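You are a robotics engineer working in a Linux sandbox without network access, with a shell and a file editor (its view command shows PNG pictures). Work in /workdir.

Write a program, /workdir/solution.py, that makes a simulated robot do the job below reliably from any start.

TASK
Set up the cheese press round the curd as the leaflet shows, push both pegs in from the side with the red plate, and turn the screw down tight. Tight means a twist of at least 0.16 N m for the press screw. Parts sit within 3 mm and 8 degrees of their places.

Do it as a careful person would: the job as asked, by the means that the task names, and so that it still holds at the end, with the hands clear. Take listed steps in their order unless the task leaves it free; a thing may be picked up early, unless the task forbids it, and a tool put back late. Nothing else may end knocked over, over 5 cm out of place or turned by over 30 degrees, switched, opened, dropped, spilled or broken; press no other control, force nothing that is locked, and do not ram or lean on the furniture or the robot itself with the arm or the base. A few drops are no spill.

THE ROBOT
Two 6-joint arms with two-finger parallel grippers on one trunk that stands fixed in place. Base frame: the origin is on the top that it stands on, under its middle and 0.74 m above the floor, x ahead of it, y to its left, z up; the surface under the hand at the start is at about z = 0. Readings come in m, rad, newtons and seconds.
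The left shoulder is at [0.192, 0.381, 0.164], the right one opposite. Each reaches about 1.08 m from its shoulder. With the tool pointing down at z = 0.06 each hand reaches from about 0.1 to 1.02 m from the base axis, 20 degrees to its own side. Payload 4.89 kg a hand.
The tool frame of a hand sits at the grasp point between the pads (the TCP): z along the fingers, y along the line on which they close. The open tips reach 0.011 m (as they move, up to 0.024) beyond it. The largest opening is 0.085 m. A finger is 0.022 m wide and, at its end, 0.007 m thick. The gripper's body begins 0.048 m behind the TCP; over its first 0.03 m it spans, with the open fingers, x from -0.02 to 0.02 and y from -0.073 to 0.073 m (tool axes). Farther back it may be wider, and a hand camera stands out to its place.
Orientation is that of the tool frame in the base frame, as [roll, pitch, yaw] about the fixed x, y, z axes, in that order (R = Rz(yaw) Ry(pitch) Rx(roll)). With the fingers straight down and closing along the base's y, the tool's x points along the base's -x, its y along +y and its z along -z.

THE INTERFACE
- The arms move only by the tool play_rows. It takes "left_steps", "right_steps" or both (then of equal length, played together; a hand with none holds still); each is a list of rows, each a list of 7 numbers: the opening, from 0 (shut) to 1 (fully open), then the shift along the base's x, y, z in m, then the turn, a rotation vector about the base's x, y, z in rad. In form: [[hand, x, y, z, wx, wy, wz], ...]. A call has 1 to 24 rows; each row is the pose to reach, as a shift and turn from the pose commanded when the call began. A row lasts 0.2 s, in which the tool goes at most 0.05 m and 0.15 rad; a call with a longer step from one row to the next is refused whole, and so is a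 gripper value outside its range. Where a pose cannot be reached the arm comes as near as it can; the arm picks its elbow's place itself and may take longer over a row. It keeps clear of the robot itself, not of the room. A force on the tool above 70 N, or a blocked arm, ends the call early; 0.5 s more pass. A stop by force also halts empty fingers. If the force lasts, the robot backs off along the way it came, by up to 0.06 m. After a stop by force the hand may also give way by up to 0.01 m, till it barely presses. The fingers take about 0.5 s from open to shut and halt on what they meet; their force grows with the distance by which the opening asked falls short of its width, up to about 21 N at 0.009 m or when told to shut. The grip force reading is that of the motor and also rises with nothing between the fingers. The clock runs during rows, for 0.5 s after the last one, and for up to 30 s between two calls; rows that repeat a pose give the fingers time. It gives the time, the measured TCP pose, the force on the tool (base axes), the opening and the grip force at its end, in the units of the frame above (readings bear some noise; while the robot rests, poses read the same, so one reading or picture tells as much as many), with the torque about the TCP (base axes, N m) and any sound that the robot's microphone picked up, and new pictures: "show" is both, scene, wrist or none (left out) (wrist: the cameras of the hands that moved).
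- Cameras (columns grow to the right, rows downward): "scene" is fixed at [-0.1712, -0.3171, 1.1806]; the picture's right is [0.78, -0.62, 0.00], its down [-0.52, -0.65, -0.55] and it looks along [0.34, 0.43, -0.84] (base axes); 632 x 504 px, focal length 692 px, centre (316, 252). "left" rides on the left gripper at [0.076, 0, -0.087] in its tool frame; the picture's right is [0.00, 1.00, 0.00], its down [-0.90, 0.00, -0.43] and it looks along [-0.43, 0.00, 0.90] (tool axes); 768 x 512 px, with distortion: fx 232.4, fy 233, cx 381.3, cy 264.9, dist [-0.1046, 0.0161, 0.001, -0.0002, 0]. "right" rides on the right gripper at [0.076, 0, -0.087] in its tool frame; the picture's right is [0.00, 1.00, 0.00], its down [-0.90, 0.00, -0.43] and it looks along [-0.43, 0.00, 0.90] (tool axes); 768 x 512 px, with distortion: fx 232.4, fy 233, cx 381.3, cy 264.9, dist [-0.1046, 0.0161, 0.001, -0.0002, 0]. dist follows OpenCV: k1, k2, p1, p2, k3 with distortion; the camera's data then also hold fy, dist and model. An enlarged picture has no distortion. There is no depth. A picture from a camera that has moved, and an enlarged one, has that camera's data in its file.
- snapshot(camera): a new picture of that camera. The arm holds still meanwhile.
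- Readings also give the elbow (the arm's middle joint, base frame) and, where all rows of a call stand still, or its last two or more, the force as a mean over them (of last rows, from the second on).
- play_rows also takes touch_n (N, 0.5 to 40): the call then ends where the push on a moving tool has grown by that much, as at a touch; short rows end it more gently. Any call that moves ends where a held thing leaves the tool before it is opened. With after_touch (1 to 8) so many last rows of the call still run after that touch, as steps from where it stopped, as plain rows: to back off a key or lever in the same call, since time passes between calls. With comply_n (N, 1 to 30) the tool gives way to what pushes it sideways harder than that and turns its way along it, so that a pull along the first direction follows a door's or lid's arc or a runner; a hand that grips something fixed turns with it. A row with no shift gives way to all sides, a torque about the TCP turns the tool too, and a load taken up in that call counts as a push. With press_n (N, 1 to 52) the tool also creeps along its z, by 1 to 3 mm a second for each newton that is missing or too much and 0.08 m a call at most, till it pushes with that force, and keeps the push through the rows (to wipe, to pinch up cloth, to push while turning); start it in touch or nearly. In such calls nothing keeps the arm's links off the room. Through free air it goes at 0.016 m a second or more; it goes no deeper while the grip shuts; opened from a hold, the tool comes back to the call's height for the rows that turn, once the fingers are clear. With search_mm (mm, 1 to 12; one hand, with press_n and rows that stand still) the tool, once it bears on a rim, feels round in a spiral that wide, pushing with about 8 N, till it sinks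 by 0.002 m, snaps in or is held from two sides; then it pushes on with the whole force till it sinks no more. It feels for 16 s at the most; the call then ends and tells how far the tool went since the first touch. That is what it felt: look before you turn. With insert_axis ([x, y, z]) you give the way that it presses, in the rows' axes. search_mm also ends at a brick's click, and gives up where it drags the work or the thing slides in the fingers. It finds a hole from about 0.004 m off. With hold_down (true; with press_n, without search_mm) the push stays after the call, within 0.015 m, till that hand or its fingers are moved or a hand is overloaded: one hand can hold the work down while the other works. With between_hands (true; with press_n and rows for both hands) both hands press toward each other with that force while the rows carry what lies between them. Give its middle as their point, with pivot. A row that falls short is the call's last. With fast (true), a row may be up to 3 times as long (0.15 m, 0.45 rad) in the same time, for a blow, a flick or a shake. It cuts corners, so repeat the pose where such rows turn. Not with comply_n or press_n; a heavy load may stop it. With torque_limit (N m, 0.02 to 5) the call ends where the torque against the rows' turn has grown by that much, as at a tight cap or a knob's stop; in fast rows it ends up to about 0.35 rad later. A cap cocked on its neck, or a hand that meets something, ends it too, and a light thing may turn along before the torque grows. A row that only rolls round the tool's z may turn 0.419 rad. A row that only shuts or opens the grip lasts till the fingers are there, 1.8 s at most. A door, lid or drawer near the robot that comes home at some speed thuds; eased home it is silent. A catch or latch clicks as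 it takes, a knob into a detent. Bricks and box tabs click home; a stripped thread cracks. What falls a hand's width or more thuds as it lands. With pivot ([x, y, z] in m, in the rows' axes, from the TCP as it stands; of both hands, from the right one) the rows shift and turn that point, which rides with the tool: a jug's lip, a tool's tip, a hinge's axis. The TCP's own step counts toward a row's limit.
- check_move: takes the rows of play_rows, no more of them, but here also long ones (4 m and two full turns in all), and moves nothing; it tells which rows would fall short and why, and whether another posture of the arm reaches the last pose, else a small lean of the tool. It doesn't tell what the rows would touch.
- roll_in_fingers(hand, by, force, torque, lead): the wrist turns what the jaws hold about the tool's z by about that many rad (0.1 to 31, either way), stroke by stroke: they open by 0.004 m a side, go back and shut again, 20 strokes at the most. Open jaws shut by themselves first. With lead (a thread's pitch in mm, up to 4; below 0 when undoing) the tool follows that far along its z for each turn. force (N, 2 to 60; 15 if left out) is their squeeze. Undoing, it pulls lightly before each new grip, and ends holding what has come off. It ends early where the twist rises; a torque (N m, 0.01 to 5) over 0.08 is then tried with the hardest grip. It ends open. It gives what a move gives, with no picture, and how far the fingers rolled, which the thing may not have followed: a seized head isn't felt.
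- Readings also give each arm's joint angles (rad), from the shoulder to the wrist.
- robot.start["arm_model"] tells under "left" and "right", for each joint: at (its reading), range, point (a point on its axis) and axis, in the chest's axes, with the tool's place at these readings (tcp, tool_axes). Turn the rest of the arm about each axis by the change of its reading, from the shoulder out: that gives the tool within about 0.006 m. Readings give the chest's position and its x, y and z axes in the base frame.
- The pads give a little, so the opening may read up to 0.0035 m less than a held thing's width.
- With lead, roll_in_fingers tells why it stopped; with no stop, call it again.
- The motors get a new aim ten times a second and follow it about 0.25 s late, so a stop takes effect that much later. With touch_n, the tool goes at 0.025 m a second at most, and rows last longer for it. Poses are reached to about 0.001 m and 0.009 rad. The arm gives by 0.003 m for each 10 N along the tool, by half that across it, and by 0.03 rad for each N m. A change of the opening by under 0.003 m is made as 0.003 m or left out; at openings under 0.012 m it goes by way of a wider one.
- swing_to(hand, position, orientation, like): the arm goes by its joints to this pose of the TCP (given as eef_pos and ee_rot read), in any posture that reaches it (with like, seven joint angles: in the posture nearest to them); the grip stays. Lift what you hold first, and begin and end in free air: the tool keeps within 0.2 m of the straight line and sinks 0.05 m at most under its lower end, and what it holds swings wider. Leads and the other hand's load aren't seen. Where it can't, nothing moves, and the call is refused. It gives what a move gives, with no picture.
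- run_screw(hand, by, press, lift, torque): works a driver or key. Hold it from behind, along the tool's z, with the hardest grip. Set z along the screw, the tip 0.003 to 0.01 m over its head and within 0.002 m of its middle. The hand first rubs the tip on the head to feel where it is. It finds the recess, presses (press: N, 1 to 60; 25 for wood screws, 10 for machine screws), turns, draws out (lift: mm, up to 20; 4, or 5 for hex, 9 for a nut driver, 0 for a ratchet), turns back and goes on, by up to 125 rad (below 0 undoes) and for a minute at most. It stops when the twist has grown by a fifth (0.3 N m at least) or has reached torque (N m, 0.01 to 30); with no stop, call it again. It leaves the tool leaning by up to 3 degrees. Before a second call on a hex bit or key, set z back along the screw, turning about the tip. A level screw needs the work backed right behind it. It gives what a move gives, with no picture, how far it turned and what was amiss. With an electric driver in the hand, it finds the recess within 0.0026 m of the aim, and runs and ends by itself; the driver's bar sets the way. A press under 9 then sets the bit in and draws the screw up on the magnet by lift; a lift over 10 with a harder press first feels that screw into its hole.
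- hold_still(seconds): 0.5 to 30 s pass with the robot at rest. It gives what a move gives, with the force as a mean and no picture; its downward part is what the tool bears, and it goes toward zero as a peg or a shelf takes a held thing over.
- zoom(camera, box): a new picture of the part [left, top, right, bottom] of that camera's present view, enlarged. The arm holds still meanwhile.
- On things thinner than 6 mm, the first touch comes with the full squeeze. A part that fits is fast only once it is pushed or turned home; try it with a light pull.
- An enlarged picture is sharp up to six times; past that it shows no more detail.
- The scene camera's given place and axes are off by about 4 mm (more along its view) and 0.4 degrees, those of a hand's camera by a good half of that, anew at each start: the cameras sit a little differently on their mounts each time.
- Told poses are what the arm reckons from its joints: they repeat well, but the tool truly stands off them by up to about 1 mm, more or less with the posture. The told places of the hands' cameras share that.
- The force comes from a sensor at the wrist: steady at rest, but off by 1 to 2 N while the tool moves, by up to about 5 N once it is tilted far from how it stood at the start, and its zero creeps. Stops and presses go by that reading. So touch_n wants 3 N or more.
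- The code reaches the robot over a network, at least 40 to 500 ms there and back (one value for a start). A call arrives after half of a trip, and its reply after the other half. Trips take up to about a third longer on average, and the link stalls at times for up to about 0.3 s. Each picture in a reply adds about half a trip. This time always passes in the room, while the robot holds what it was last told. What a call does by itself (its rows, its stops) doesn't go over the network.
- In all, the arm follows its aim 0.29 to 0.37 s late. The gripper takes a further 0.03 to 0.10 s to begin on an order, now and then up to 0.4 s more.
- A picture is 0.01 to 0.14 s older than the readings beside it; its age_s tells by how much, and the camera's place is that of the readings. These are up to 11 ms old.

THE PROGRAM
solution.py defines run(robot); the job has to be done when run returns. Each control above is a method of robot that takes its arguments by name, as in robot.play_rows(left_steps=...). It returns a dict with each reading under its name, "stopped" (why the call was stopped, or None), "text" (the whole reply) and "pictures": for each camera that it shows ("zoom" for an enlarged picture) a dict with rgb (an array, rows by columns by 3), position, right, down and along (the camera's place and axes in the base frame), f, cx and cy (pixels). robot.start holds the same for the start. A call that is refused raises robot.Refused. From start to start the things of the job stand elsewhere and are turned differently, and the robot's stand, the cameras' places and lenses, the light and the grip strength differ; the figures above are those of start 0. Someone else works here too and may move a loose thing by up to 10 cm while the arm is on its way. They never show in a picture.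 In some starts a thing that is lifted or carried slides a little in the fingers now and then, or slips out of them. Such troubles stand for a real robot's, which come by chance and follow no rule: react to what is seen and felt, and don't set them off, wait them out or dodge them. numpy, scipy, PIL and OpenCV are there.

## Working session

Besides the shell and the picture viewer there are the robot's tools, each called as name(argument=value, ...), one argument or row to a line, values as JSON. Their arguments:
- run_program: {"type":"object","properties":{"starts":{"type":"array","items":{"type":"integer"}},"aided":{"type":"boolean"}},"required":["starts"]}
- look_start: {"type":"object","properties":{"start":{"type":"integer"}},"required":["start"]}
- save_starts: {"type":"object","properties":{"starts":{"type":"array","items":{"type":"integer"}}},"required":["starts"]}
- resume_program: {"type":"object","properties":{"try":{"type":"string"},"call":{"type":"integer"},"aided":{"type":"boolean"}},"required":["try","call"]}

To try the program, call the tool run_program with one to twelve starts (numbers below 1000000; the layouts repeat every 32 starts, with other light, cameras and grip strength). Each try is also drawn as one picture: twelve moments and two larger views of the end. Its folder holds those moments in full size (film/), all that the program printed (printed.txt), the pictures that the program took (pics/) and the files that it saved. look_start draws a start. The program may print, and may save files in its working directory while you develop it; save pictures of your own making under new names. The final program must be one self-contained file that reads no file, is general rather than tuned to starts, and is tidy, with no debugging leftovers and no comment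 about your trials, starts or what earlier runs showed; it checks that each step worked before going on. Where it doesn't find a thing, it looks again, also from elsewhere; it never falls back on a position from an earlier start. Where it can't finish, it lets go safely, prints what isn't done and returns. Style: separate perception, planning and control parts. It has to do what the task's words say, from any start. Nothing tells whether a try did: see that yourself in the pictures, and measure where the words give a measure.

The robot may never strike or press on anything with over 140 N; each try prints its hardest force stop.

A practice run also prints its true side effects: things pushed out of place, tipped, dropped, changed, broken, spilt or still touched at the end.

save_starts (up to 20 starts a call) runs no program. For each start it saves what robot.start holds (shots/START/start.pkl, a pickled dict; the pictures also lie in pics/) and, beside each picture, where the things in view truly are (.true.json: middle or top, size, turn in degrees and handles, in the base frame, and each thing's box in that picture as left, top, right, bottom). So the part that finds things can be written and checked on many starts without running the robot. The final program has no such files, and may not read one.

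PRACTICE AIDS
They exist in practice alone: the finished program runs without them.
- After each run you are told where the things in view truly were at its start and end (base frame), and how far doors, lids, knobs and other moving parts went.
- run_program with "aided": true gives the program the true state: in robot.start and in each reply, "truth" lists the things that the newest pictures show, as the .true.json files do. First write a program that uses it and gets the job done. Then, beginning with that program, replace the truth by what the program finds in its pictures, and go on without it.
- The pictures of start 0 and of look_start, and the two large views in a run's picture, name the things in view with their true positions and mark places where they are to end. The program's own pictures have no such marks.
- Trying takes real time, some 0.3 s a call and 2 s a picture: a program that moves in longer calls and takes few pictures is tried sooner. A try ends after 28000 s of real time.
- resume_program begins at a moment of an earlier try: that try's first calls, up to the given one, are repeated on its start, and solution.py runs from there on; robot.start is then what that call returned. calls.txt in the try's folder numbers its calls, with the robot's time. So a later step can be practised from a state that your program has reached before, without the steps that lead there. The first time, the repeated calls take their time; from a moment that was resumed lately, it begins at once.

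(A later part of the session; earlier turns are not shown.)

```bash
cd /workdir && cat src/60_arm.py src/70_looking.py dev/spy.py
```

```text
# ======================================================================================
# Control: the arms
# ======================================================================================


class Trouble(Exception):
    """A step did not go as planned; `where` is the spot that wants a new look."""

    def __init__(self, what, where=None):
        super().__init__(what)
        self.where = where


class Unfinished(Exception):
    """The job can't be brought to its end."""


class Arm:
    """One arm with its gripper and camera. `aim` is the pose that its last command leads to."""

    # Angles of the first joint that take the arm out of the other one's way, the best first.
    PARKING = (-1.0, -1.3, -0.7, -0.4, -0.1, 0.2, 0.6)
    PARKING_FAR_OUT = (-1.9, -1.6, -1.3, 0.3, 0.6)

    def __init__(self, rig, name):
        self.rig, self.name = rig, name
        self.kinematics = Kinematics(rig.state["arm_model"][name], rig.state["chest position"])
        self.camera = Camera()
        self.whole_picture = rig.robot.zoom(camera=name, box=[0, 0, *rig.picture_size(name)])["pictures"]["zoom"]
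        self.camera.learn_table(self.whole_picture["rgb"])
        self.aim, self.opening, self.load = self.tool, FULL_GAP, None
        self.planned_parking = None

    def reading(self, what):
        return np.array(self.rig.state[f"{self.name}_{what}"], float)

    @property
    def tool(self):
        return pose(Rotation.from_euler("xyz", self.reading("ee_rot")).as_matrix(), self.reading("eef_pos"))

    @property
    def joints(self):
        limits = self.kinematics.limits
        return np.clip(self.reading("joint angles")[Kinematics.JOINTS], limits[:, 0] + 1e-3, limits[:, 1] - 1e-3)

    @property
    def gap(self):
        return float(self.reading("finger_gap"))

    @property
    def other(self):
        return next(arm for arm in self.rig.arms if arm is not self)

    def capsules(self, q=None):
        """The links and the hand's bulk as capsules."""
        q = self.joints if q is None else q
        T = self.kinematics.forward(q)
        hand = [((0, 0, -0.15), (0, 0, -0.1), 0.043), ((0, -0.045, -0.07), (0, 0.045, -0.07), 0.03),
                ((0, -0.04, -0.01), (0, 0.04, -0.01), 0.03), ((-0.04, 0, -0.1), (0.085, 0, -0.1), 0.028)]
        return ([Capsule(*c) for c in arm_capsules(self.kinematics, q)]
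                + [Capsule(apply(T, a), apply(T, b), r) for a, b, r in hand])

    def mover(self, gap, load, ignore=()):
        """This arm in the scene, with the other one where it stands or is about to be parked."""
        return Mover(self.rig.scene, self.kinematics, gap, load, ignore, self.other.capsules(self.other.planned_parking))

    def play(self, poses, **options):
        """One call through these poses; gives why it stopped, or None."""
        rows = [[min(max(self.opening / FULL_GAP, 0.0), 1.0), *(T[:3, 3] - self.aim[:3, 3]), *rotvec_between(self.aim, T)]
                for T in poses]
        settles = len(poses) > 1 and poses[-1] is poses[-2] and distance(self.aim, poses[-1]) > 1.5 * MM
        stopped = self.rig.call("play_rows", **{f"{self.name}_steps": np.array(rows).tolist()}, **options)["stopped"]
        self.aim = self.tool if stopped or "press_n" in options else blend(poses[-1], self.tool, 0.6 * settles)
        return stopped

    def follow(self, legs, speed=1.0, **options):
        """Goes along legs of closely spaced poses, pausing at their ends; tells whether a touch ended it."""
        rows, last = [], self.aim
        for leg in legs:
            poses = [T for A, B in zip([last] + list(leg), leg) for T in line(A, B, 0.005 * speed, 0.02 * speed)]
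            for T, after in zip(poses, poses[1:]):
                if (distance(last, after) > 0.044 * speed
                        or np.linalg.norm(rotvec_between(last, after)) > 0.135 * min(2 * speed, 1)):
                    rows.append(T)
                    last = T
            last = poses[-1]
            rows += [last, last]
        while rows:
            count = next(n for n in range(min(len(rows), 24), 0, -1)
                         if all(np.linalg.norm(rotvec_between(self.aim, T)) < 2.8 for T in rows[:n]))
            stopped = self.play(rows[:count], **options)
            rows = rows[count:]
            unsteady = stopped and "left the tool" in stopped
            if unsteady:
                self.grip(self.opening)
            if self.load and self.gap < 2 * MM:
                raise self.lost()
            if stopped and "as much as was asked" in stopped:
                return True
            if unsteady:
                raise Trouble(f"the {self.name} hand's grip was unsteady")
            if stopped:
                raise Trouble(f"the {self.name} arm was stopped: {stopped}", self.tool[:3, 3])
        return False

    def go(self, T, speed=1.0, **options):
        return self.follow([[T]], speed, **options)

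    def lost(self):
        """Notes that the load has left the hand."""
        thing, where = self.load.thing, apply(self.tool @ self.load.T, self.load.thing.body.middle)
        thing.held, self.load = False, None
        return Trouble(f"the {thing.kind} slipped out of the {self.name} hand", where)

    def grip(self, opening):
        """Sets the opening and waits for the fingers; a soft thing that gives way may end a call early."""
        self.opening = opening
        for _ in range(3):
            if not self.play([self.aim] * 3):
                break

    def roll(self, angle, torque, pitch):
        """Turns what lies between the fingers, stroke by stroke, following a thread; gives why it stopped, or None."""
        reply = self.rig.call("roll_in_fingers", hand=self.name, by=angle, force=15, torque=torque, lead=pitch / MM)
        self.aim, self.opening = self.tool, self.gap
        return reply["stopped"]

    def route_to(self, T):
        q, mover = self.kinematics.solve(T), self.mover(self.gap, self.load)
        return mover.route(self.joints, q) if mover.room(q)[0] > -2 * MM else None

    def travel(self, T, speed=1.0):
        """Goes to a pose by a free route; tells whether there was one."""
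        legs = self.route_to(T)
        if legs is not None:
            legs = [list(self.kinematics.chain(leg)["tool"][1:]) for leg in legs] or [[T]]
            self.follow(legs[:-1] + [legs[-1][:-1] + [T]], speed)
        return legs is not None

    def move_to(self, T, speed=1.0):
        if not self.travel(T, speed):
            raise Trouble(f"the {self.name} arm found no free route")

    def withdraw(self):
        """Backs the hand out of a tight spot, as far as it can without touching anything."""
        away = Z if self.load else -self.aim[:3, 2]
        mover = self.mover(self.gap, self.load)
        rooms = mover.room(self.kinematics.solve(slide(self.aim[None], away, np.linspace(0, STANDOFF, 6))[0]))
        steps = np.flatnonzero(np.cumprod(rooms > min(rooms[0], 0) - 0.01))
        if rooms[0] < 0.02 and len(steps) > 1:
            self.go(shift(steps[-1] * STANDOFF / 5 * away) @ self.aim, 0.12, touch_n=10)

    def parking(self, pans=PARKING):
        """The best posture out of the way that this arm can get to."""
        mover = Mover(self.rig.scene, self.kinematics, self.gap, self.load)
        for pan, (far, high) in itertools.product(pans, ((0.33, 0.42), (0.2, 0.45))):
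            q = self.kinematics.from_polar(np.array([[pan, far, high, 0, 0, 0]]))[0]
            if mover.room(q)[0] > 0 and mover.route(self.joints, q, (0.0,), thorough=False) is not None:
                return q
        return self.joints

    def park(self, q=None):
        """Makes way for the other arm; tells whether it could."""
        q = self.parking() if q is None else q
        return np.abs(q - self.joints).max() < 0.03 or self.travel(self.kinematics.forward(q))

    def view(self, picture):
        screens = [(capsule, np.eye(4)) for capsule in self.rig.scene.stand]
        for arm in self.rig.arms:
            capsules = arm.capsules()
            screens += [(capsule, np.eye(4)) for capsule in (capsules[:4] if arm is self else capsules[:8] + capsules[10:])]
            screens.append((gripper_body(round(arm.gap / MM)), arm.tool))
        return View(picture, self.camera, self.tool @ CAMERA_MOUNT, {arm.name: arm.tool for arm in self.rig.arms}, screens)

    def look(self, points=None, margin=0.008):
        """A view from the hand's camera: enlarged round the points, or else of all that lies clear of the fingers."""
        whole = self.view(self.whole_picture)
        low, high = whole.size * [0.125, 0], whole.size * [0.875, 0.75]
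        if points is not None:
            pixels = whole.project(np.vstack([points + s * margin * axis for axis in np.eye(3) for s in (-1, 1)]))
            low, high = np.clip([pixels.min(0), pixels.max(0)], 0, whole.size)
        half = whole.size * np.clip(((high - low) / whole.size).max(), 1 / 6, 1) / 2
        middle = np.clip((low + high) / 2, half, whole.size - half)
        box = [int(round(v)) for v in (*(middle - half), *(middle + half))]
        picture = self.rig.robot.zoom(camera=self.name, box=box)["pictures"]["zoom"]
        if points is None:
            self.camera.learn_table(picture["rgb"])
        return self.view(picture)


class Rig:
    """The robot: its latest readings, both arms and the scene before it."""

    def __init__(self, robot):
        self.robot, self.state = robot, dict(robot.start)
        self.arms = [Arm(self, name) for name in ("left", "right")]
        self.scene = Scene([arm.kinematics.base for arm in self.arms])

    def picture_size(self, camera):
        picture = self.robot.start["pictures"].get(camera) or self.robot.snapshot(camera=camera)["pictures"][camera]
        return picture["rgb"].shape[1::-1]

    def call(self, control, **arguments):
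        try:
            reply = getattr(self.robot, control)(**arguments)
        except self.robot.Refused as refusal:
            raise Trouble(f"a move was refused: {refusal}") from refusal
        self.state.update(reply)
        return reply

    @contextmanager
    def arms_parked(self, pans):
        """Within this, each arm is planned as if the other one had made way."""
        for arm, q in [(arm, arm.parking(pans)) for arm in self.arms]:
            arm.planned_parking = q
        try:
            yield
        finally:
            for arm in self.arms:
                arm.planned_parking = None
# ======================================================================================
# Control: moving the cameras to look
# ======================================================================================

# Postures from which an arm's camera covers its half of the table: pan, the wrist's reach, and the hand's pitch.
SURVEY = ((0.85, 0.27, 0.0), (0.5, 0.38, 0.1), (0.15, 0.44, 0.15), (0.15, 0.2, 0.0), (-0.45, 0.4, 0.15),
          (-0.75, 0.17, 0.0), (-1.35, 0.24, 0.0))
SECOND_SURVEY = ((0.7, 0.4, 0.3), (0.55, 0.15, -0.3), (0.3, 0.3, -0.4), (-0.15, 0.42, -0.1), (-0.3, 0.25, -0.4),
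                 (-0.9, 0.35, -0.2), (-1.25, 0.17, -0.4))


def facing(direction, yaw):
    """The tool's orientation in which its camera sees along a direction, clear of the fingers."""
    return frame((0, 0, 0), direction, [np.cos(yaw), np.sin(yaw), 0]) @ turn(X, -0.33) @ inverse(CAMERA_MOUNT)


def travel_to_any(arm, tools):
    """Goes to the first of the poses that the arm can take with room to spare; tells whether there was one."""
    tools = np.array(tools)
    room = arm.mover(arm.gap, arm.load).room(arm.kinematics.solve(tools))
    return any(arm.travel(T) for T in tools[room > 0.012][:3])


def go_to_viewpoint(arm, target, far, tilt, azimuth, yaw=0.0):
    """Goes to see a target from about this side; the angles count from the direction in which the arm reaches."""
    heading = np.arctan2(*(target - arm.kinematics.base)[1::-1])
    ahead, wanted = apply(turn(Z, heading), X), apply(turn(Z, heading + azimuth) @ turn(Y, tilt), Z)
    return travel_to_any(arm, [
        shift(target + (far + more) * unit(wanted + lean * ahead)) @ facing(-wanted - lean * ahead, heading - np.pi / 2 + yaw + twist)
        for lean, more, twist in itertools.product((0, -0.4, 0.4, -0.8), (0, 0.07), (0, -0.6, 0.6, -1.3, 1.3))])


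def look_at_shoulder(arm, pan):
    """Views of the table round the arm's column, where its shoulder will swing, taken with the first joint at `pan`."""
    kinematics, views = arm.kinematics, []
    for far in (0.42, 0.22):
        chain = {name: v[0] for name, v in kinematics.chain(kinematics.from_polar(np.array([[pan, far, 0.45, 0, 0, 0]]))).items()}
        sight = kinematics.base * [1, 1, 0] + 0.2 * chain["side"] + 0.08 * chain["link"] - chain["knuckle"]
        turns = [facing(sight, np.arctan2(chain["link"][1], chain["link"][0]) + yaw) for yaw in (-1.57, -0.8, -2.4)]
        if travel_to_any(arm, [pose(R[:3, :3], chain["knuckle"] + kinematics.hand * R[:3, 2]) for R in turns]):
            views.append(arm.look())
    return views


def survey_with(arm, postures):
    kinematics, views = arm.kinematics, []
    for pan, far, pitch in postures:
        if arm.travel(kinematics.forward(kinematics.from_polar(np.array([[pan, far, 0.42, 0, 0, pan]]))[0]) @ turn(Y, pitch)):
            views.append(arm.look())
    return views


def survey(rig, postures):
    """Views of the whole table."""
    views = []
    for arm in sorted(rig.arms, key=lambda arm: -arm.joints[0]):
        arm.other.park()
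        views += survey_with(arm, postures[::1 if arm.joints[0] > -0.3 else -1])
    return views


def first_survey(rig):
    """Views of the whole table, taken so that no shoulder swings before standing posts have been looked for."""
    scene, views = rig.scene, [arm.look() for arm in rig.arms]
    pans = {arm: arm.joints[0] for arm in rig.arms}
    early = views + [view for arm in rig.arms for view in look_at_shoulder(arm, pans[arm])]
    scene.find(scene.of_kind("post"), early, 0.45)
    for arm in sorted(rig.arms, key=lambda arm: -pans[arm]):
        arm.other.park()
        for pan in np.arange(pans[arm] + 0.7, 0.6, 0.7):
            early += look_at_shoulder(arm, pan)
            scene.find(scene.of_kind("post"), early, 0.45)
        views += survey_with(arm, SURVEY)
    return views


def look_round(rig, spot, radius=0.2):
    """Views of a spot and what lies round it, from several sides."""
    spot, views = np.array([*spot[:2], min(spot[2], 0.1)]), []
    points = spot + radius * np.array([X, -X, Y, -Y])
    for arm in sorted(rig.arms, key=lambda arm: abs(np.linalg.norm(spot - arm.kinematics.base) - 0.45)):
        if len(views) < 3:
            arm.other.park()
            for tilt, azimuth in ((0.5, 1.6), (0.0, 0.0), (0.5, -1.6), (0.45, np.pi)):
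                if go_to_viewpoint(arm, spot, 0.38, tilt, azimuth):
                    views.append(arm.look(points))
    return views


def look_again(rig, spot):
    """Brings the scene up to date round a spot, and over the whole table if a part is then missing."""
    scene = rig.scene
    views = look_round(rig, spot)
    scene.review(views, np.maximum(spot - [0.3, 0.3, 1], scene.LOW), np.minimum(spot + [0.3, 0.3, 1], scene.HIGH))
    if scene.missing():
        search_table(rig, views)


def search_table(rig, views):
    """Looks over the whole table, twice if need be, for what is missing; `views` are still valid ones."""
    for postures in (SURVEY, SECOND_SURVEY):
        views = views + survey(rig, postures)
        rig.scene.review(views)
        if not rig.scene.missing():
            break
    rig.scene.map_rest(views)


def calibrate(arm):
    """Finds how the arm's camera truly sits, from views of the base from all round and of its own finger pads."""
    scene = arm.rig.scene
    arm.other.park()
    for _ in range(2):
        views = []
        for far, tilt, azimuth, yaw in ((0.27, 0.05, 0, 1.5), (0.3, 0.55, -1.6, 0), (0.3, 0.55, 1.6, 0), (0.27, 0.05, 0, -1.5)):
            if go_to_viewpoint(arm, scene.base.middle, far, tilt, azimuth, yaw):
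                views.append(arm.look(scene.base.corners, 0.012))
        pads = arm.look(corners_of(OPEN_PADS, arm.tool), 0.003)
        pads.screens = []
        if len(views) < 2 or scene.calibrate(arm.camera, arm.name, views + [pads]):
            return
        look_again(arm.rig, scene.base.middle)


def explore(rig):
    """Finds the kit and all else on the table, and calibrates the cameras."""
    scene, views = rig.scene, first_survey(rig)
    scene.take_stock(views)
    if scene.missing():
        views += survey(rig, SECOND_SURVEY)
        scene.take_stock(views)
    if scene.base.T is None:
        raise Unfinished("the base was not found")
    for arm in sorted(rig.arms, key=lambda arm: -arm.joints[0]):
        calibrate(arm)
    for thing in scene.known([scene.base]):
        scene.refit(thing, nearest_views(views, thing.kind, thing.T, scene.scenery([thing])), 0.004)
# ---- development logging (never part of the final program)
import pickle, sys, time, traceback
exec(open('/workdir/dev/devkit.py').read())
SPY = dict(n=0, truth=[], rig=None, looks=[], quiet=0)
RESUME = globals().get('RESUME')
def log(*a, **k):
    rig = SPY['rig']
    with open('log.txt', 'a') as f: print(f"[{SPY['n']} {rig.state['clock'] if rig else 0:.0f}s c{time.process_time():.0f}]", *a, file=f, **k)
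class Counted:
    def __init__(self, robot): self.__dict__.update(robot=robot, Refused=robot.Refused, start=robot.start)
    def __getattr__(self, name):
        f = getattr(self.robot, name)
        def g(**kw):
            SPY['n'] += 1; r = f(**kw)
            if r.get('truth'): SPY['truth'] = r['truth']
            if r.get('stopped') and 'as much as' not in r['stopped']: log('  STOP', name, r['stopped'][:150])
            for k in r:
                if 'sound' in k or 'heard' in k: log('  SOUND', r[k])
            return r
        return g
def snap(rig):
    S = rig.scene; things = S.parts + S.bystanders
    return dict(state={k: v for k, v in rig.state.items() if k not in ('pictures', 'truth')}, edge=S.left_edge,
                things=[(t.T, t.held, t.fitted, t.side) for t in things],
                arms=[dict(corr=a.camera.correction, aim=a.aim, opening=a.opening, table=np.median(np.vstack(a.camera.samples), 0),
                           load=a.load and (things.index(a.load.thing), a.load.T)) for a in rig.arms])
def restore(rig, ck):
    S = rig.scene; things = S.parts + S.bystanders; S.left_edge = ck['edge']
    for t, v in zip(things, ck['things']): t.T, t.held, t.fitted, t.side = v
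    for a, c in zip(rig.arms, ck['arms']):
        a.camera.correction = c['corr']; a.aim = c['aim']; a.opening = c['opening']; a.camera.samples = [np.tile(c['table'], (50000, 1))]
        a.load = c['load'] and Load(things[c['load'][0]], c['load'][1])
    if ck.get('heights') is not None: S.set_clutter(ck['heights'])
def err(kind, T):
    c = [np.array(t['centre']) - apply(T, BODIES[kind].middle) for t in SPY['truth'] if ALL.get(t['name']) == kind]
    return 'e' + str(np.round(-min(c, key=np.linalg.norm) * 1000, 1)) if c else ''
def hook(owner, name, before=None, after=None):
    f = owner[name] if isinstance(owner, dict) else getattr(owner, name)
    def g(*a, **k):
        x = before(*a, **k) if before else None
        r = f(*a, **k)
        if after: after(r, x, *a, **k)
        return r
    owner.__setitem__(name, g) if isinstance(owner, dict) else setattr(owner, name, g)
G = globals(); mm = lambda v: np.round(np.asarray(v) * 1000, 1)
def _look(v, x, arm, *a, **k):
    SPY['looks'].append(dict(n=SPY['n'], arm=arm.name, lens=v.lens, truth=SPY['truth'], **snap(arm.rig)))
    with open('looks.pkl', 'ab') as f: pickle.dump(SPY['looks'][-1], f)
hook(Arm, 'look', after=_look)
def _refit(r, T0, S, t, views, *a, **k):
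    if not SPY['quiet'] or r < 0.7: log(f'    refit {t.kind} {r:.2f} v{len(views)} d{mm(t.middle - apply(T0, t.body.middle))} r{mm(np.linalg.norm(rotvec_between(T0, t.T))):.0f}', err(t.kind, t.T))
hook(Scene, 'refit', lambda S, t, *a, **k: t.T, _refit)
def _held(r, x, kind, T, tool, *a):
    m = BODIES[kind].middle; log(f'    held {kind} {r.score:.2f} d{mm((apply(r.T, m) - apply(T, m)) @ tool[:3, :3])} r{np.round(rotvec_between(T, r.T) @ tool[:3, :3] * 1000)}', err(kind, r.T))
hook(G, 'fit_held', after=_held)
def _found(r, x, *a, **k):
    if r or not SPY['quiet']: log('    found', *[f'{s.kind} {s.score:.2f} {np.round(apply(s.T, BODIES[s.kind].middle)[:2], 2)}' for s in r], sep=' | ')
hook(G, 'find_things', after=_found)
def quiet(d): SPY['quiet'] += d
for name in ('explore', 'look_again'): hook(G, name, lambda *a: quiet(1), lambda *a: quiet(-1))
for name in ('look_again', 'search_table', 'set_aside', 'push_home', 'tighten'):
    hook(G, name, lambda *a, name=name: log('--', name, np.round(a[1], 3) if name == 'look_again' else ''))
for name in ('relocate', 'relocate_press'): hook(Scene, name, after=lambda r, x, *a, name=name, **k: log('   ', name, r))
hook(Scene, 'calibrate', after=lambda r, x, S, cam, name, views: log('  calibrate', name, r, len(views), mm(cam.correction[:3, 3]), mm(rotvec_between(np.eye(4), cam.correction))))
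hook(G, 'plan_step', after=lambda P, x, rig, kind, failed: log('==', kind, P and f'{P.thing.kind} {P.arm.name} cost {P.cost:.2f} g{P.grasp.cost:.2f} w{P.grasp.width*1000:.0f}/{P.grasp.gap*1000:.0f} tilt {np.degrees(np.arccos(-P.tool[2,2].clip(-1,1))):.0f} side {P.place.side} at {np.round(P.thing.middle,3)} park {P.parking[0]:.1f}'))
def _go(r, x, arm, T, *a, **k):
    if 'touch_n' in k and (r or k['touch_n'] < 10): log(f"    go touch {k['touch_n']} -> {r} off{mm(arm.tool[:3, 3] - T[:3, 3])} F{arm.reading('force')} gap {arm.gap*1000:.1f}")
hook(Arm, 'go', after=_go)
hook(Arm, 'grip', after=lambda r, x, arm, o: o in (0, CURD_GAP) and log(f"    grip gap {arm.gap*1000:.1f} f{arm.reading('grasp_force')}"))
hook(Arm, 'roll', after=lambda r, x, arm, *a: log('    roll', r, arm.rig.state.get('fingers rolled'), mm(arm.tool[:3, 3])))
hook(G, 'push_in', after=lambda r, x, arm, place, *a: log('  pushed', arm.load.thing.kind, mm(misfit(arm.load.thing.kind, arm.tool @ arm.load.T, place))))
def _seat(S, part): return [mm(misfit(part.kind, part.T, p)) for p in open_places(S, part.kind)]
hook(G, 'seat', _seat, lambda r, x, S, part: min(abs(m[0]) + m[1] for m in x) < 30 and log('  seat', part.kind, r, min(x, key=lambda m: m[1])))
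hook(G, 'check_peg', after=lambda r, x, arm, peg: log('  peg gap', mm(peg_gap(arm.rig.scene, peg))))
hook(G, 'check_screw', after=lambda r, x, arm, s: log('  screw gap', mm(screw_gap(arm.rig.scene)), err('screw', s.T)))
hook(Job, 'note', lambda job, t: (SPY.update(quiet=0), log('TROUBLE', t)))
def _ck(job):
    if not any(a.load for a in job.rig.arms):
        pickle.dump(dict(snap(job.rig), heights=job.scene.heights, doubtful=job.doubtful, tight=job.tight), open(f"ck{SPY['n']:04d}.pkl", 'wb'))
hook(Job, 'recover', _ck)
_run, _explore, _Job = run, explore, Job
def run(robot):
    r = Counted(robot)
    if RESUME:
        ck = pickle.load(open(f'/workdir/runs/{RESUME[0]}/ck{RESUME[1]:04d}.pkl', 'rb')); SPY['n'] = RESUME[1]
        r.start = {**ck['state'], **robot.start, 'pictures': {n: dict(rgb=np.zeros((512, 768, 3))) for n in ('left', 'right')}}
    def job_of(rig):
        SPY['rig'] = rig; job = _Job(rig)
        if RESUME: restore(rig, ck); job.doubtful, job.tight = ck['doubtful'], ck['tight']; G['explore'] = lambda rig: None
        return job
    G['Job'] = job_of
    _run(r); log('END')
```

```bash
cd /workdir && cat src/24_parts.py src/34_finder.py src/54_grasps.py
```

```text
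# ======================================================================================
# The kit: each part's shape in millimetres, with z up as it stands in the finished press
# ======================================================================================


def profile(colour, *vertices, place=None):
    return Lathe([tuple(MM * v for v in vertex) for vertex in vertices], colour, place)


def plank(half_x, half_y, low, high, colour="wood", x=0.0, y=0.0, radius=0.0, bevel=None, place=None):
    return Block(MM * np.array([x - half_x, y - half_y, low]), MM * np.array([x + half_x, y + half_y, high]),
                 colour, MM * radius, bevel and tuple(MM * v for v in bevel), place)


def tipped(degrees, axis=X):
    return turn(axis, np.radians(degrees))


BASE_TOP, POST_SPAN = 0.036, 0.088
POST_FOOT, POST_SHOULDER, POST_HOLE = 0.024, 0.143, 0.171
BEAM_SIDE, PEG_SHAFT, PEG_LENGTH = 0.018, 0.045, 0.061
SCREW_KNOB, SCREW_PITCH = 0.08, 1.75 * MM

BODIES = {
    "base": Body([plank(118, 68, 0, 36, radius=3), plank(40, 0.4, 6, 30, "red", y=-68),
                  profile("wood", (52, 36), (56.8, 36), (56, 40.8), (53.4, 40.8), (52, 38))],
                 [plank(9, 10.1, 11, 36, x=x) for x in (-88, 88)]),
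    "dish": Body([profile("steel", (0, 0), (50, 0), (58, 24), (55.8, 24), (48.6, 3.8), (42, 3.8), (41.2, 7.9),
                          (39.8, 7.9), (38.8, 3.8), (0, 3.8))]),
    "drainer": Body([profile("blue", (0, 0), (38, 0), (38, 18), (35.3, 18), (34.1, 16), (34.1, 5), (0, 5))]),
    "curd": Body([profile("cream", (0, 0), (28, 0, 3.9), (28, 36, 3.9), (0, 36))]),
    "hoop": Body([profile("white", (29.8, 0), (33.4, 0), (33.4, 51.8, 0.8), (29.8, 51.8))]),
    "follower": Body([profile("blue", (0, 0), (29.4, 0), (29.4, 10), (11, 10), (11, 30.5), (9.6, 33), (0, 33))]),
    "block": Body([profile("brown", (0, 11.7), (11.5, 11.7), (12, 0), (20, 0), (19.7, 24, 2.5), (0, 24)),
                   profile("brass", (0, 24), (11, 24), (11, 25.6), (0, 25.6))]),
    "post": Body([plank(14, 15, 24, 143, radius=2), plank(8.7, 9.8, 0, 24), plank(9, 10, 143, 191, bevel=(1.9, 2.4))],
                 [profile(None, (0, -10), (4.1, -10), (4.1, 10), (0, 10), place=shift(POST_HOLE * Z) @ tipped(90))]),
    "beam": Body([plank(112, 18, 0, 23.5, radius=2),
                  profile("brass", (6.4, 23.5), (14, 23.5), (14, 28.2), (7.8, 28.2), (6.4, 26.2))],
                 [plank(9.3, 10.3, 0, 23.5, x=x) for x in (-88, 88)]
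                 + [profile(None, (0, -1), (6.3, -1), (6.3, 30), (0, 30))]),
    "peg": Body([profile("red", (0, 0), (2.1, 0), (3.8, 4.8), (3.8, 45), (7.8, 45), (7.8, 60.8, 1.2), (0, 60.8))],
                spacing=1.5 * MM),
    "screw": Body([profile("steel", (0, 0), (5, 0), (5, 3), (5.9, 4), (5.9, 62), (0, 62)),
                   profile("black", (0, 62), (9.8, 62), (9.8, 72.5), (0, 72.5)),
                   Star(25.9 * MM, 72.5 * MM, 87.5 * MM, 2 * MM, 6, 2.4 * MM, "black")], spacing=2 * MM),
    "leaflet": Body([plank(210, 152, -1, 0, "paper", y=152, place=shift(-0.0965 * Y) @ tipped(60.6)),
                     plank(210, 73, 0, 80, None, y=23), plank(210, 42, 80, 160, None, y=38),
                     plank(210, 12, 160, 230, None, y=47)], spacing=10 * MM),
    "holder": Body([plank(88, 32, 0, 34, "brown", radius=2)], spacing=5 * MM),
    "rest": Body([plank(34, 30, 0, 5, "brown"), plank(34, 14, 5, 14, "brown", y=10)]),
    "saucer": Body([profile("green", (0, 0), (44, 0), (45.5, 8), (0, 8))]),
}

KIT = ("base", "dish", "drainer", "curd", "hoop", "follower", "block", "post", "post", "beam", "peg", "peg", "screw")
BYSTANDERS = ("leaflet", "leaflet", "holder", "rest", "saucer")

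# How many equal turns about z leave a thing the same; the others are round.
FOLDS = {"base": 1, "post": 2, "beam": 2, "leaflet": 1, "holder": 2, "rest": 1}

# The ways in which a thing can rest besides upright.
TOPPLED = {"drainer": [tipped(180)], "curd": [tipped(90)], "hoop": [tipped(90)], "block": [tipped(90), tipped(180)],
           "follower": [tipped(132), tipped(180)], "post": [tipped(90), tipped(90, Y)],
           "peg": [tipped(83.5), tipped(180)], "screw": [tipped(74.5), tipped(180)]}


@lru_cache(None)
def skin_of(kind):
    """Points on a thing's outside, with their normals and colours."""
    body = BODIES[kind]
    return body.skin(np.clip(body.radius / 14, 2 * MM, 20 * MM))


def lowest_point(kind, T):
    body = BODIES[kind]
    ridges = body.ridges
    return (apply(T, ridges.point)[:, 2] - ridges.radius).min()


def set_down(kind, R, floor=0.0):
    """The pose of a thing so turned, with its middle over the origin and its lowest point on a floor."""
    T = R @ shift(-BODIES[kind].middle)
    return shift((floor - lowest_point(kind, T)) * Z) @ T


@lru_cache(None)
def rests_of(kind):
    """The poses in which a thing rests on the bare table."""
    return [set_down(kind, R) for R in [np.eye(4)] + TOPPLED.get(kind, [])]


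@lru_cache(None)
def perches_of(kind):
    """Poses, roughly, in which a thing that has fallen may lie on other things or lean against them."""
    if kind not in KIT[1:]:
        return []
    turns = [np.eye(4)] + TOPPLED.get(kind, [])
    slopes = [tipped(slope, Y if kind == "beam" else X) @ R for slope in (-50, -32, -15, 15, 32, 50) for R in turns[:3]]
    return ([set_down(kind, R, floor) for floor in (0.018, 0.038, 0.06, 0.085) for R in turns]
            + [set_down(kind, R, floor) for floor in (0.0, 0.036) for R in slopes])


def leans(kind, T):
    """Whether a thing stands otherwise than it would on a level surface."""
    def slant(P):
        return np.abs(P[2, :3]) if kind in FOLDS else np.array([np.hypot(P[2, 0], P[2, 1]), P[2, 2], 0])

    return min(angle_between(slant(T), slant(rest)) for rest in rests_of(kind)) > 0.05


def symmetries(kind):
    """The turns that leave a thing the same."""
    count = FOLDS.get(kind, 24)
    turns = [turn(Z, 2 * np.pi * k / count) for k in range(count)]
    if kind in ("curd", "hoop"):
        turns += [T @ turn_about(BODIES[kind].middle, np.pi * X) for T in turns]
    return np.array(turns)


def corners_of(body, T):
    return apply(T, list(itertools.product(*zip(body.low, body.high))))
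# ======================================================================================
# Perception: finding things on the table
# ======================================================================================

Sighting = namedtuple("Sighting", "kind T score")

# A sighting with a score over SURE needs no second thought; one under DOUBTFUL is not believed.
SURE, DOUBTFUL = 0.75, 0.5


def silhouette(view, sighting, grow=2):
    """A mask of the pixels that a thing covers, grown a little."""
    mask = np.zeros(view.size[::-1], np.float32)
    for solid in BODIES[sighting.kind].solids:
        pixels = view.project(apply(sighting.T, solid.hull))
        pixels = np.round(pixels[pixels[:, 0] > -1e4]).astype(np.int32)
        if solid.colour and len(pixels):
            cv2.fillConvexPoly(mask, cv2.convexHull(pixels), 1)
    return cv2.dilate(mask, np.ones((2 * grow + 1, 2 * grow + 1)))


def unexplained(view, known):
    """A mask of the pixels that show neither the robot nor a known thing in its own colours."""
    mask = view.unscreened.copy()
    for sighting in known:
        covered = silhouette(view, sighting) > 0
        colours = {solid.colour for solid in BODIES[sighting.kind].solids if solid.colour}
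        mask[covered] *= 0 if "paper" in colours else 1 - np.max([likeness(view.tints[covered], c) for c in colours], 0)
    return mask


class Layers:
    """Level slices of the space over a part of the table, coloured as the unmasked parts of views show them."""

    def __init__(self, views, masks, low, high, cell=3 * MM):
        self.views, self.masks, self.low, self.cell = views, masks, np.asarray(low, float), cell
        self.shape = tuple(np.round((high - self.low) / cell).astype(int))
        self.pictures, self.sheets = {None: masks}, {}

    def summed(self, pictures, z):
        """One picture for each view, laid on the level z and added up."""
        cells = np.array([[0, self.cell, self.low[0]], [self.cell, 0, self.low[1]], [0, 0, z], [0, 0, 1]])
        return sum(cv2.warpPerspective(picture, view.lens @ inverse(view.pose)[:3] @ cells, self.shape[::-1],
                                       flags=cv2.INTER_LINEAR | cv2.WARP_INVERSE_MAP)
                   for view, picture in zip(self.views, pictures))

    def sheet(self, colour, level):
        """For each cell of a level: the share of the views that show this colour there (None: their number)."""
        if colour not in self.pictures:
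            self.pictures[colour] = [mask * likeness(view.tints, colour) for view, mask in zip(self.views, self.masks)]
        if (colour, level) not in self.sheets:
            total = self.summed(self.pictures[colour], level * self.cell)
            self.sheets[colour, level] = (total / (self.sheet(None, level) + 0.2) if colour else total).astype(np.float16)
        return self.sheets[colour, level]

    def match(self, template, cells, yaw):
        """How well a template fits with its middle over each of the cells."""
        points, colours, weights = template
        steps = np.round(apply(turn(Z, yaw), points) / self.cell).astype(int)
        score = np.zeros(len(cells[0]), np.float32)
        for (i, j, level), colour, weight in zip(steps, colours, weights):
            flat = (cells[0] + i) * self.shape[1] + cells[1] + j
            score += np.float32(weight) * self.sheet(colour, level).take(flat, mode="clip")
        return score


def template_of(kind, rest):
    """Points that should show the thing's colours (weights over 0) and points beside it that should not."""
    points, normals, colours = (a[skin_of(kind)[2].astype(bool)] for a in skin_of(kind))
    reach = np.clip(BODIES[kind].radius / 8, 6 * MM, 0.02)
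    points, normals = apply(rest, points), normals @ rest[:3, :3].T
    inside, beside = points - MM * normals, points + reach * unit(normals * [1, 1, 0])
    clear = cKDTree(points[:, :2]).query(beside[:, :2])[0] > 0.7 * reach
    groups = [(inside, np.flatnonzero(normals[:, 2] > -0.45), 1.0), (beside, np.flatnonzero(clear), -0.7)]
    rng = np.random.default_rng(0)
    groups = [(p, rng.permutation(chosen)[:60], weight) for p, chosen, weight in groups]
    return (np.vstack([p[chosen] for p, chosen, _ in groups]), np.concatenate([colours[chosen] for _, chosen, _ in groups]),
            np.concatenate([np.full(len(chosen), weight / max(len(chosen), 1)) for _, chosen, weight in groups]))


def candidates(layers, kind, rest, count):
    """Rough sightings: the poses of this way of resting that go best with the colours."""
    body, template = BODIES[kind], template_of(kind, rest)
    points, colours, weights = template
    k = np.argmin(np.hypot(points[:, 0], points[:, 1]) + (weights < 0) + (colours != Counter(colours).most_common(1)[0][0]))
    spread_by = int(np.hypot(*points[k, :2]) / layers.cell) + 1
    likely = ndimage.maximum_filter(layers.sheet(colours[k], round(points[k, 2] / layers.cell)) > 0.4, 2 * spread_by + 3)
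    stride = max(1, int(body.radius / 0.06))
    cells = tuple(stride * c for c in np.nonzero(likely[::stride, ::stride]))
    if not len(cells[0]):
        return []
    upright = abs(rest[2, 2]) > 0.99
    span = 2 * np.pi / (FOLDS.get(kind, np.inf) if upright else 1)
    width = np.hypot(points[:, 0], points[:, 1]).max()
    yaws = np.linspace(0, span, max(1, int(span * width / (2.2 * stride * layers.cell))), endpoint=False)
    scores = np.array([layers.match(template, cells, yaw) for yaw in yaws])
    places = np.column_stack(cells) * layers.cell + layers.low
    found = []
    while len(found) < count and scores.max() > 0.3:
        a, c = np.unravel_index(np.argmax(scores), scores.shape)
        found.append(Sighting(kind, shift(*places[c], 0) @ turn(Z, yaws[a]) @ rest, scores[a, c]))
        alike = np.abs(wrap(yaws - yaws[a])) < (4 if upright and kind != "rest" else 2.2)
        scores[np.ix_(alike, np.linalg.norm(places - places[c], axis=1) < 0.7 * width + 0.01)] = 0
    return found


def resting_guess(kind, T, spread=0.01, give=1.0):
    """A guess that a thing is about here and rests as it does now; `give` loosens its height and lean."""
    body, axis = BODIES[kind], T[:3, 2]
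    middle = apply(T, body.middle)
    if abs(axis[2]) > 0.9:
        spin = 1e-4 if kind not in FOLDS and kind != "screw" else 0.2
        lean = 1e-5 if kind == "base" else 0.004 * give
        return Guess(body, T, [spread, spread, 0.7 * MM * give, lean, lean, spin], shift(*middle[:2], lowest_point(kind, T)))
    roll = 0.3 if kind == "screw" else 0.004 * give
    return Guess(body, T, [0.7 * MM * give, spread, spread, 0.2, 0.008 * give, roll], frame(middle, axis, Z))


def nearest_views(views, kind, T, scenery, count=5):
    """The views that show a thing best."""
    points = apply(T, skin_of(kind)[0][::len(skin_of(kind)[0]) // 12])

    def merit(view):
        pixels = view.project(points)
        shown = view.shows(pixels, 5)
        shown[shown] = view.unscreened[tuple(pixels[shown].astype(int).T[::-1])] > 0
        shown[shown] = ~hidden(points[shown], view.eye, scenery)
        return shown.mean() ** 2 * view.lens[0, 0] / np.linalg.norm(view.eye - points.mean(0)) * (shown.mean() > 0.3)

    merits = np.array([merit(view) for view in views])
    return [views[i] for i in np.argsort(-merits)[:count] if merits[i] > 0]


def judge(kind, guess, views, scenery, spans):
    """Fits a guess to the views; the score tells how well the thing's edges and colours then agree."""
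    if not views:
        return Sighting(kind, guess.T, 0.0)
    fit_edges([guess], views, scenery, spans)
    return Sighting(kind, guess.T, guess.support * colour_match(kind, guess.T, views, scenery) ** 0.5)


def settle(kind, T, views, scenery, spread=0.01, give=1.0):
    """Fits a resting thing to the views, from a pose that is off by about `spread`."""
    spans = (7 * MM, 3 * MM, 1.5 * MM) if spread > 5 * MM else (2 * spread + MM, 2 * MM, MM)
    return judge(kind, resting_guess(kind, T, spread, give), views, scenery, spans)


def best_of(sightings):
    return max(sightings, key=lambda sighting: sighting.score)


def fit_held(kind, T, tool, views, scenery):
    """Fits a part that was held at the pose T; it may since have slid or swung between the fingers."""
    pads = tool @ shift(0, 0, 0.01)
    doubt = np.array([2 * MM, 0.5 * MM, MM, 0.008, 0.04, 0.02])

    def fit(start, loose=1.0, spans=(4 * MM, 2 * MM, MM)):
        return judge(kind, Guess(BODIES[kind], start, loose * doubt, pads), views, scenery, spans)

    best = fit(T)
    if kind == "screw" and best.score < SURE:
        best = best_of([best] + [fit(T @ tipped(degrees, Z)) for degrees in (15, 30, 45)])
    if best.score < SURE:
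        slides = [shift(MM * np.array(v)) for v in ((0, 0, 0), (0, 0, 6), (0, 0, 13), (7, 0, 0), (-7, 0, 0))]
        swings = [turn(Y, angle) for angle in (0.07, -0.07, 0.16, -0.16, 0.3, -0.3)]
        other = best_of(fit(pads @ slip @ inverse(pads) @ T, 3.0, (7 * MM, 3 * MM)) for slip in slides + swings)
        other = fit(other.T)
        best = other if other.score > best.score + 0.05 else best
    return best


def polish(sighting, views, scenery):
    """The best fit among a sighting and the poses that look much like it, propped-up ones included."""
    kind, best = sighting.kind, sighting
    views = nearest_views(views, kind, sighting.T, scenery)
    turns = {"post": (90, 45, 135) if sighting.T[2, 2] > 0.9 else (90,), "screw": (20, 40)}.get(kind, ())
    for degrees in turns:
        T = sighting.T @ tipped(degrees, Z)
        best = best_of([best, settle(kind, T, views, scenery)])
    propped = settle(kind, best.T, views, scenery, give=12)
    if propped.score > best.score + 0.06 and lowest_point(kind, propped.T) > -3 * MM:
        best = propped
    if kind == "base":
        best = max((best._replace(T=best.T @ turn(Z, a)) for a in (0, np.pi)), key=lambda s: red_plate_votes(s.T, views))
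    return best


def red_plate_votes(T, views):
    """How much speaks for the base's red plate being where this pose has it."""
    votes = [colour_votes("base", T, view, []) for view in views]
    return sum(np.sum(agreed[colours == "red"] - 0.3) for colours, agreed in votes)


def overlap(a, b):
    """How much two sighted things would stand in each other, from 0 to 1."""
    def share(p, q):
        points = apply(inverse(q.T) @ p.T, skin_of(p.kind)[0] - MM * skin_of(p.kind)[1])
        return np.mean(BODIES[q.kind].depth(points, MM) < 0)

    return max(share(a, b), share(b, a))


def find_things(views, wanted, known, low, high, least, propped=False):
    """Looks for things of the wanted kinds within a rectangle, flat on the table or else propped up on the known ones."""
    missing, found, fitted = Counter(wanted), [], []
    layers = Layers(views, [unexplained(view, known) for view in views], low, high)
    scenery = [(BODIES[sighting.kind], sighting.T) for sighting in known]
    for kind, count in missing.items():
        rough = [sighting for rest in (perches_of(kind) if propped else rests_of(kind))
                 for sighting in candidates(layers, kind, rest, count + 1)]
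        rough = (s for s in sorted(rough, key=lambda s: -s.score) if not any(overlap(s, other) > 0.3 for other in known))
        for _, T, _ in itertools.islice(rough, 16):
            fitted.append(settle(kind, T, nearest_views(views, kind, T, scenery, 4), scenery, give=30 if propped else 1))
    for sighting in sorted(fitted, key=lambda sighting: -sighting.score):
        if missing[sighting.kind] and sighting.score > least - 0.2 and all(overlap(sighting, o) < 0.1 for o in known + found):
            sighting = polish(sighting, views, scenery + [(BODIES[other.kind], other.T) for other in found])
            if sighting.score > least:
                found.append(sighting)
                missing[sighting.kind] -= 1
    return found


def map_table(views, known, low, high, cell):
    """Where the table ends on the left, and over each cell the height of whatever unknown thing stands there."""
    masks = [view.unscreened * np.maximum(likeness(view.tints, "table"),
                                          1 - np.max([silhouette(view, sighting, 3) for sighting in known], 0)) for view in views]
    layers = Layers(views, masks, low, high, cell)
    seen, bare = layers.sheet(None, 0) > 0.9, layers.sheet("table", 0) > 0.5
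    edge = np.flatnonzero(bare.sum(0) > 0.3 * seen.sum(0) + 10).max()
    heights = np.zeros(layers.shape)
    for level in range(1, int(0.28 / cell)):
        count, table = layers.sheet(None, level).astype(float), layers.sheet("table", level)
        filled = table * (count + 0.2) < np.maximum(0.5, 0.12 * count)
        if level == 1:
            standing = ndimage.binary_opening(filled & (count > 1.5), np.ones((2, 2)))
            standing[:, edge - 2:] = standing[:int((-0.05 - low[0]) / cell)] = False
            near = ndimage.binary_dilation(standing, iterations=2)
        standing &= filled
        heights[standing | (near & filled & (count > 2.5) & (level * cell < 0.09))] = (level + 0.5) * cell
    return low[1] + edge * cell, heights + 0.005 * (heights > 0)
# ======================================================================================
# Planning: grasps
# ======================================================================================

Grasp = namedtuple("Grasp", "T width gap cost")
Grasp.__doc__ = "The tool's pose in the part's frame, the width held, the gap on the way in, and a penalty."


def pinch(tip, approach, closing, width, cost):
    """Grasps with the finger tips at a point, with more or less play; lengths in millimetres."""
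    T = frame(MM * np.asarray(tip, float) - finger_reach(width * MM) * approach, approach, np.cross(closing, approach))
    gaps = {min((width + 2 * play) * MM, FULL_GAP): extra for play, extra in ((2, 1.5), (3.5, 0.5), (9, 0.0))}
    return [Grasp(T, width * MM, gap, cost + extra) for gap, extra in gaps.items()]


def leaning(lowest, depth, width, tilts, closing=Y, up=Z, offset=0.0, cost=0.0):
    """Grasps across the line along `up`, leaning from it by the given degrees; the pads stay above `lowest`.

    A positive lean brings the camera's side of the hand down."""
    across, found = np.cross(closing, up), []
    for tilt in np.radians(tilts):
        approach = np.sin(tilt) * across - np.cos(tilt) * up
        tip = (offset + depth * np.sin(tilt)) * across + (lowest + 11 * abs(np.sin(tilt))) * up
        found += pinch(tip, approach, closing, width, cost + abs(tilt))
    return found


def both_ways(grasps):
    return grasps + [grasp._replace(T=grasp.T @ turn(Z, np.pi)) for grasp in grasps]


def grasp_catalogue(kind):
    slight, wide = (0, -20, 20), (0, -20, 20, -45, 45, -65, 65)
    if kind == "dish":
        wall = unit([0, 7.6, 22])
        return both_ways([grasp for t in np.radians([0, -15, 15, -30, 30]) for grasp in pinch(
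            np.array([0, 52.4, 11.5]) + 11 * abs(np.sin(t)) * wall, np.sin(t) * X - np.cos(t) * wall, np.cross(wall, X), 4.7, abs(t))])
    if kind == "drainer":
        return leaning(10, 4, 75.5, (0,)) + leaning(7, 5, 75.5, (-15, 15, -30, 30), cost=0.6)
    if kind == "post":
        return [grasp for closing, tenon, shank in ((Y, 20, 30), (X, 18, 28)) for grasp in
                leaning(153, 18, tenon, slight + (-40, 40), closing)
                + leaning(104, 9, shank, (-45, 45, -60, 60, -80, 80), closing, cost=0.3)
                + leaning(76, 9, shank, (-60, 60, -80, 80), closing, cost=0.6)]
    if kind == "beam":
        return [grasp for lowest, offset in itertools.product((4, 13), (0, -35, 35)) for grasp in
                leaning(lowest, 8, 36, slight + (-40, 40), offset=offset, cost=abs(offset) / 70 + (lowest - 4) / 20)
                ] + leaning(24.3, 0, 28, (0,), cost=3.0)
    if kind == "peg":
        heads = [grasp for tilt, offset in ((0, 57), (-20, 55.5), (-40, 52), (20, 57), (40, 55)) for grasp in
                 leaning(-5, 5, 15.6, (tilt,), X, Y, offset)]
        return [g._replace(T=g.T @ turn(Z, np.pi)) for g in heads] + [g._replace(cost=g.cost + 0.8) for g in heads]
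    if kind == "screw":
        return [grasp for tilt, cost in ((0, 0), (45, 0), (30, 0.3), (60, 0.2), (75, 0.4), (-75, 0.8))
                for approach in [np.sin(np.radians(tilt)) * X - np.cos(np.radians(tilt)) * Z]
                for grasp in pinch(80 * Z + 8 * approach, approach, Y, 51.8, cost)] + both_ways(
                    pinch([7, 0, 50], X, Y, 11.8, 1.0) + pinch([5, 0, 33], X, Y, 11.8, 1.4)
                    + pinch([-12, 0, 80], X, Z, 15, 2.0))
    lowest, depth, width = {"curd": (15.5, 8, 56), "hoop": (24, 12, 66.8), "follower": (13, 8, 22), "block": (5, 8, 39.6)}[kind]
    return leaning(lowest, depth, width, wide)


@lru_cache(None)
def grasps_for(kind):
    """The grasps in which nothing of the hand but its fingers touches the part, the plainest first."""
    def fits(grasp):
        spheres = hand_spheres(round(grasp.width / MM))
        spheres = spheres[spheres[:, 4] > 2 * MM]
        return (BODIES[kind].depth(apply(grasp.T, spheres[:, :3])) > spheres[:, 3] + 1.5 * MM).all()

    return sorted(filter(fits, grasp_catalogue(kind)), key=lambda grasp: grasp.cost)
```

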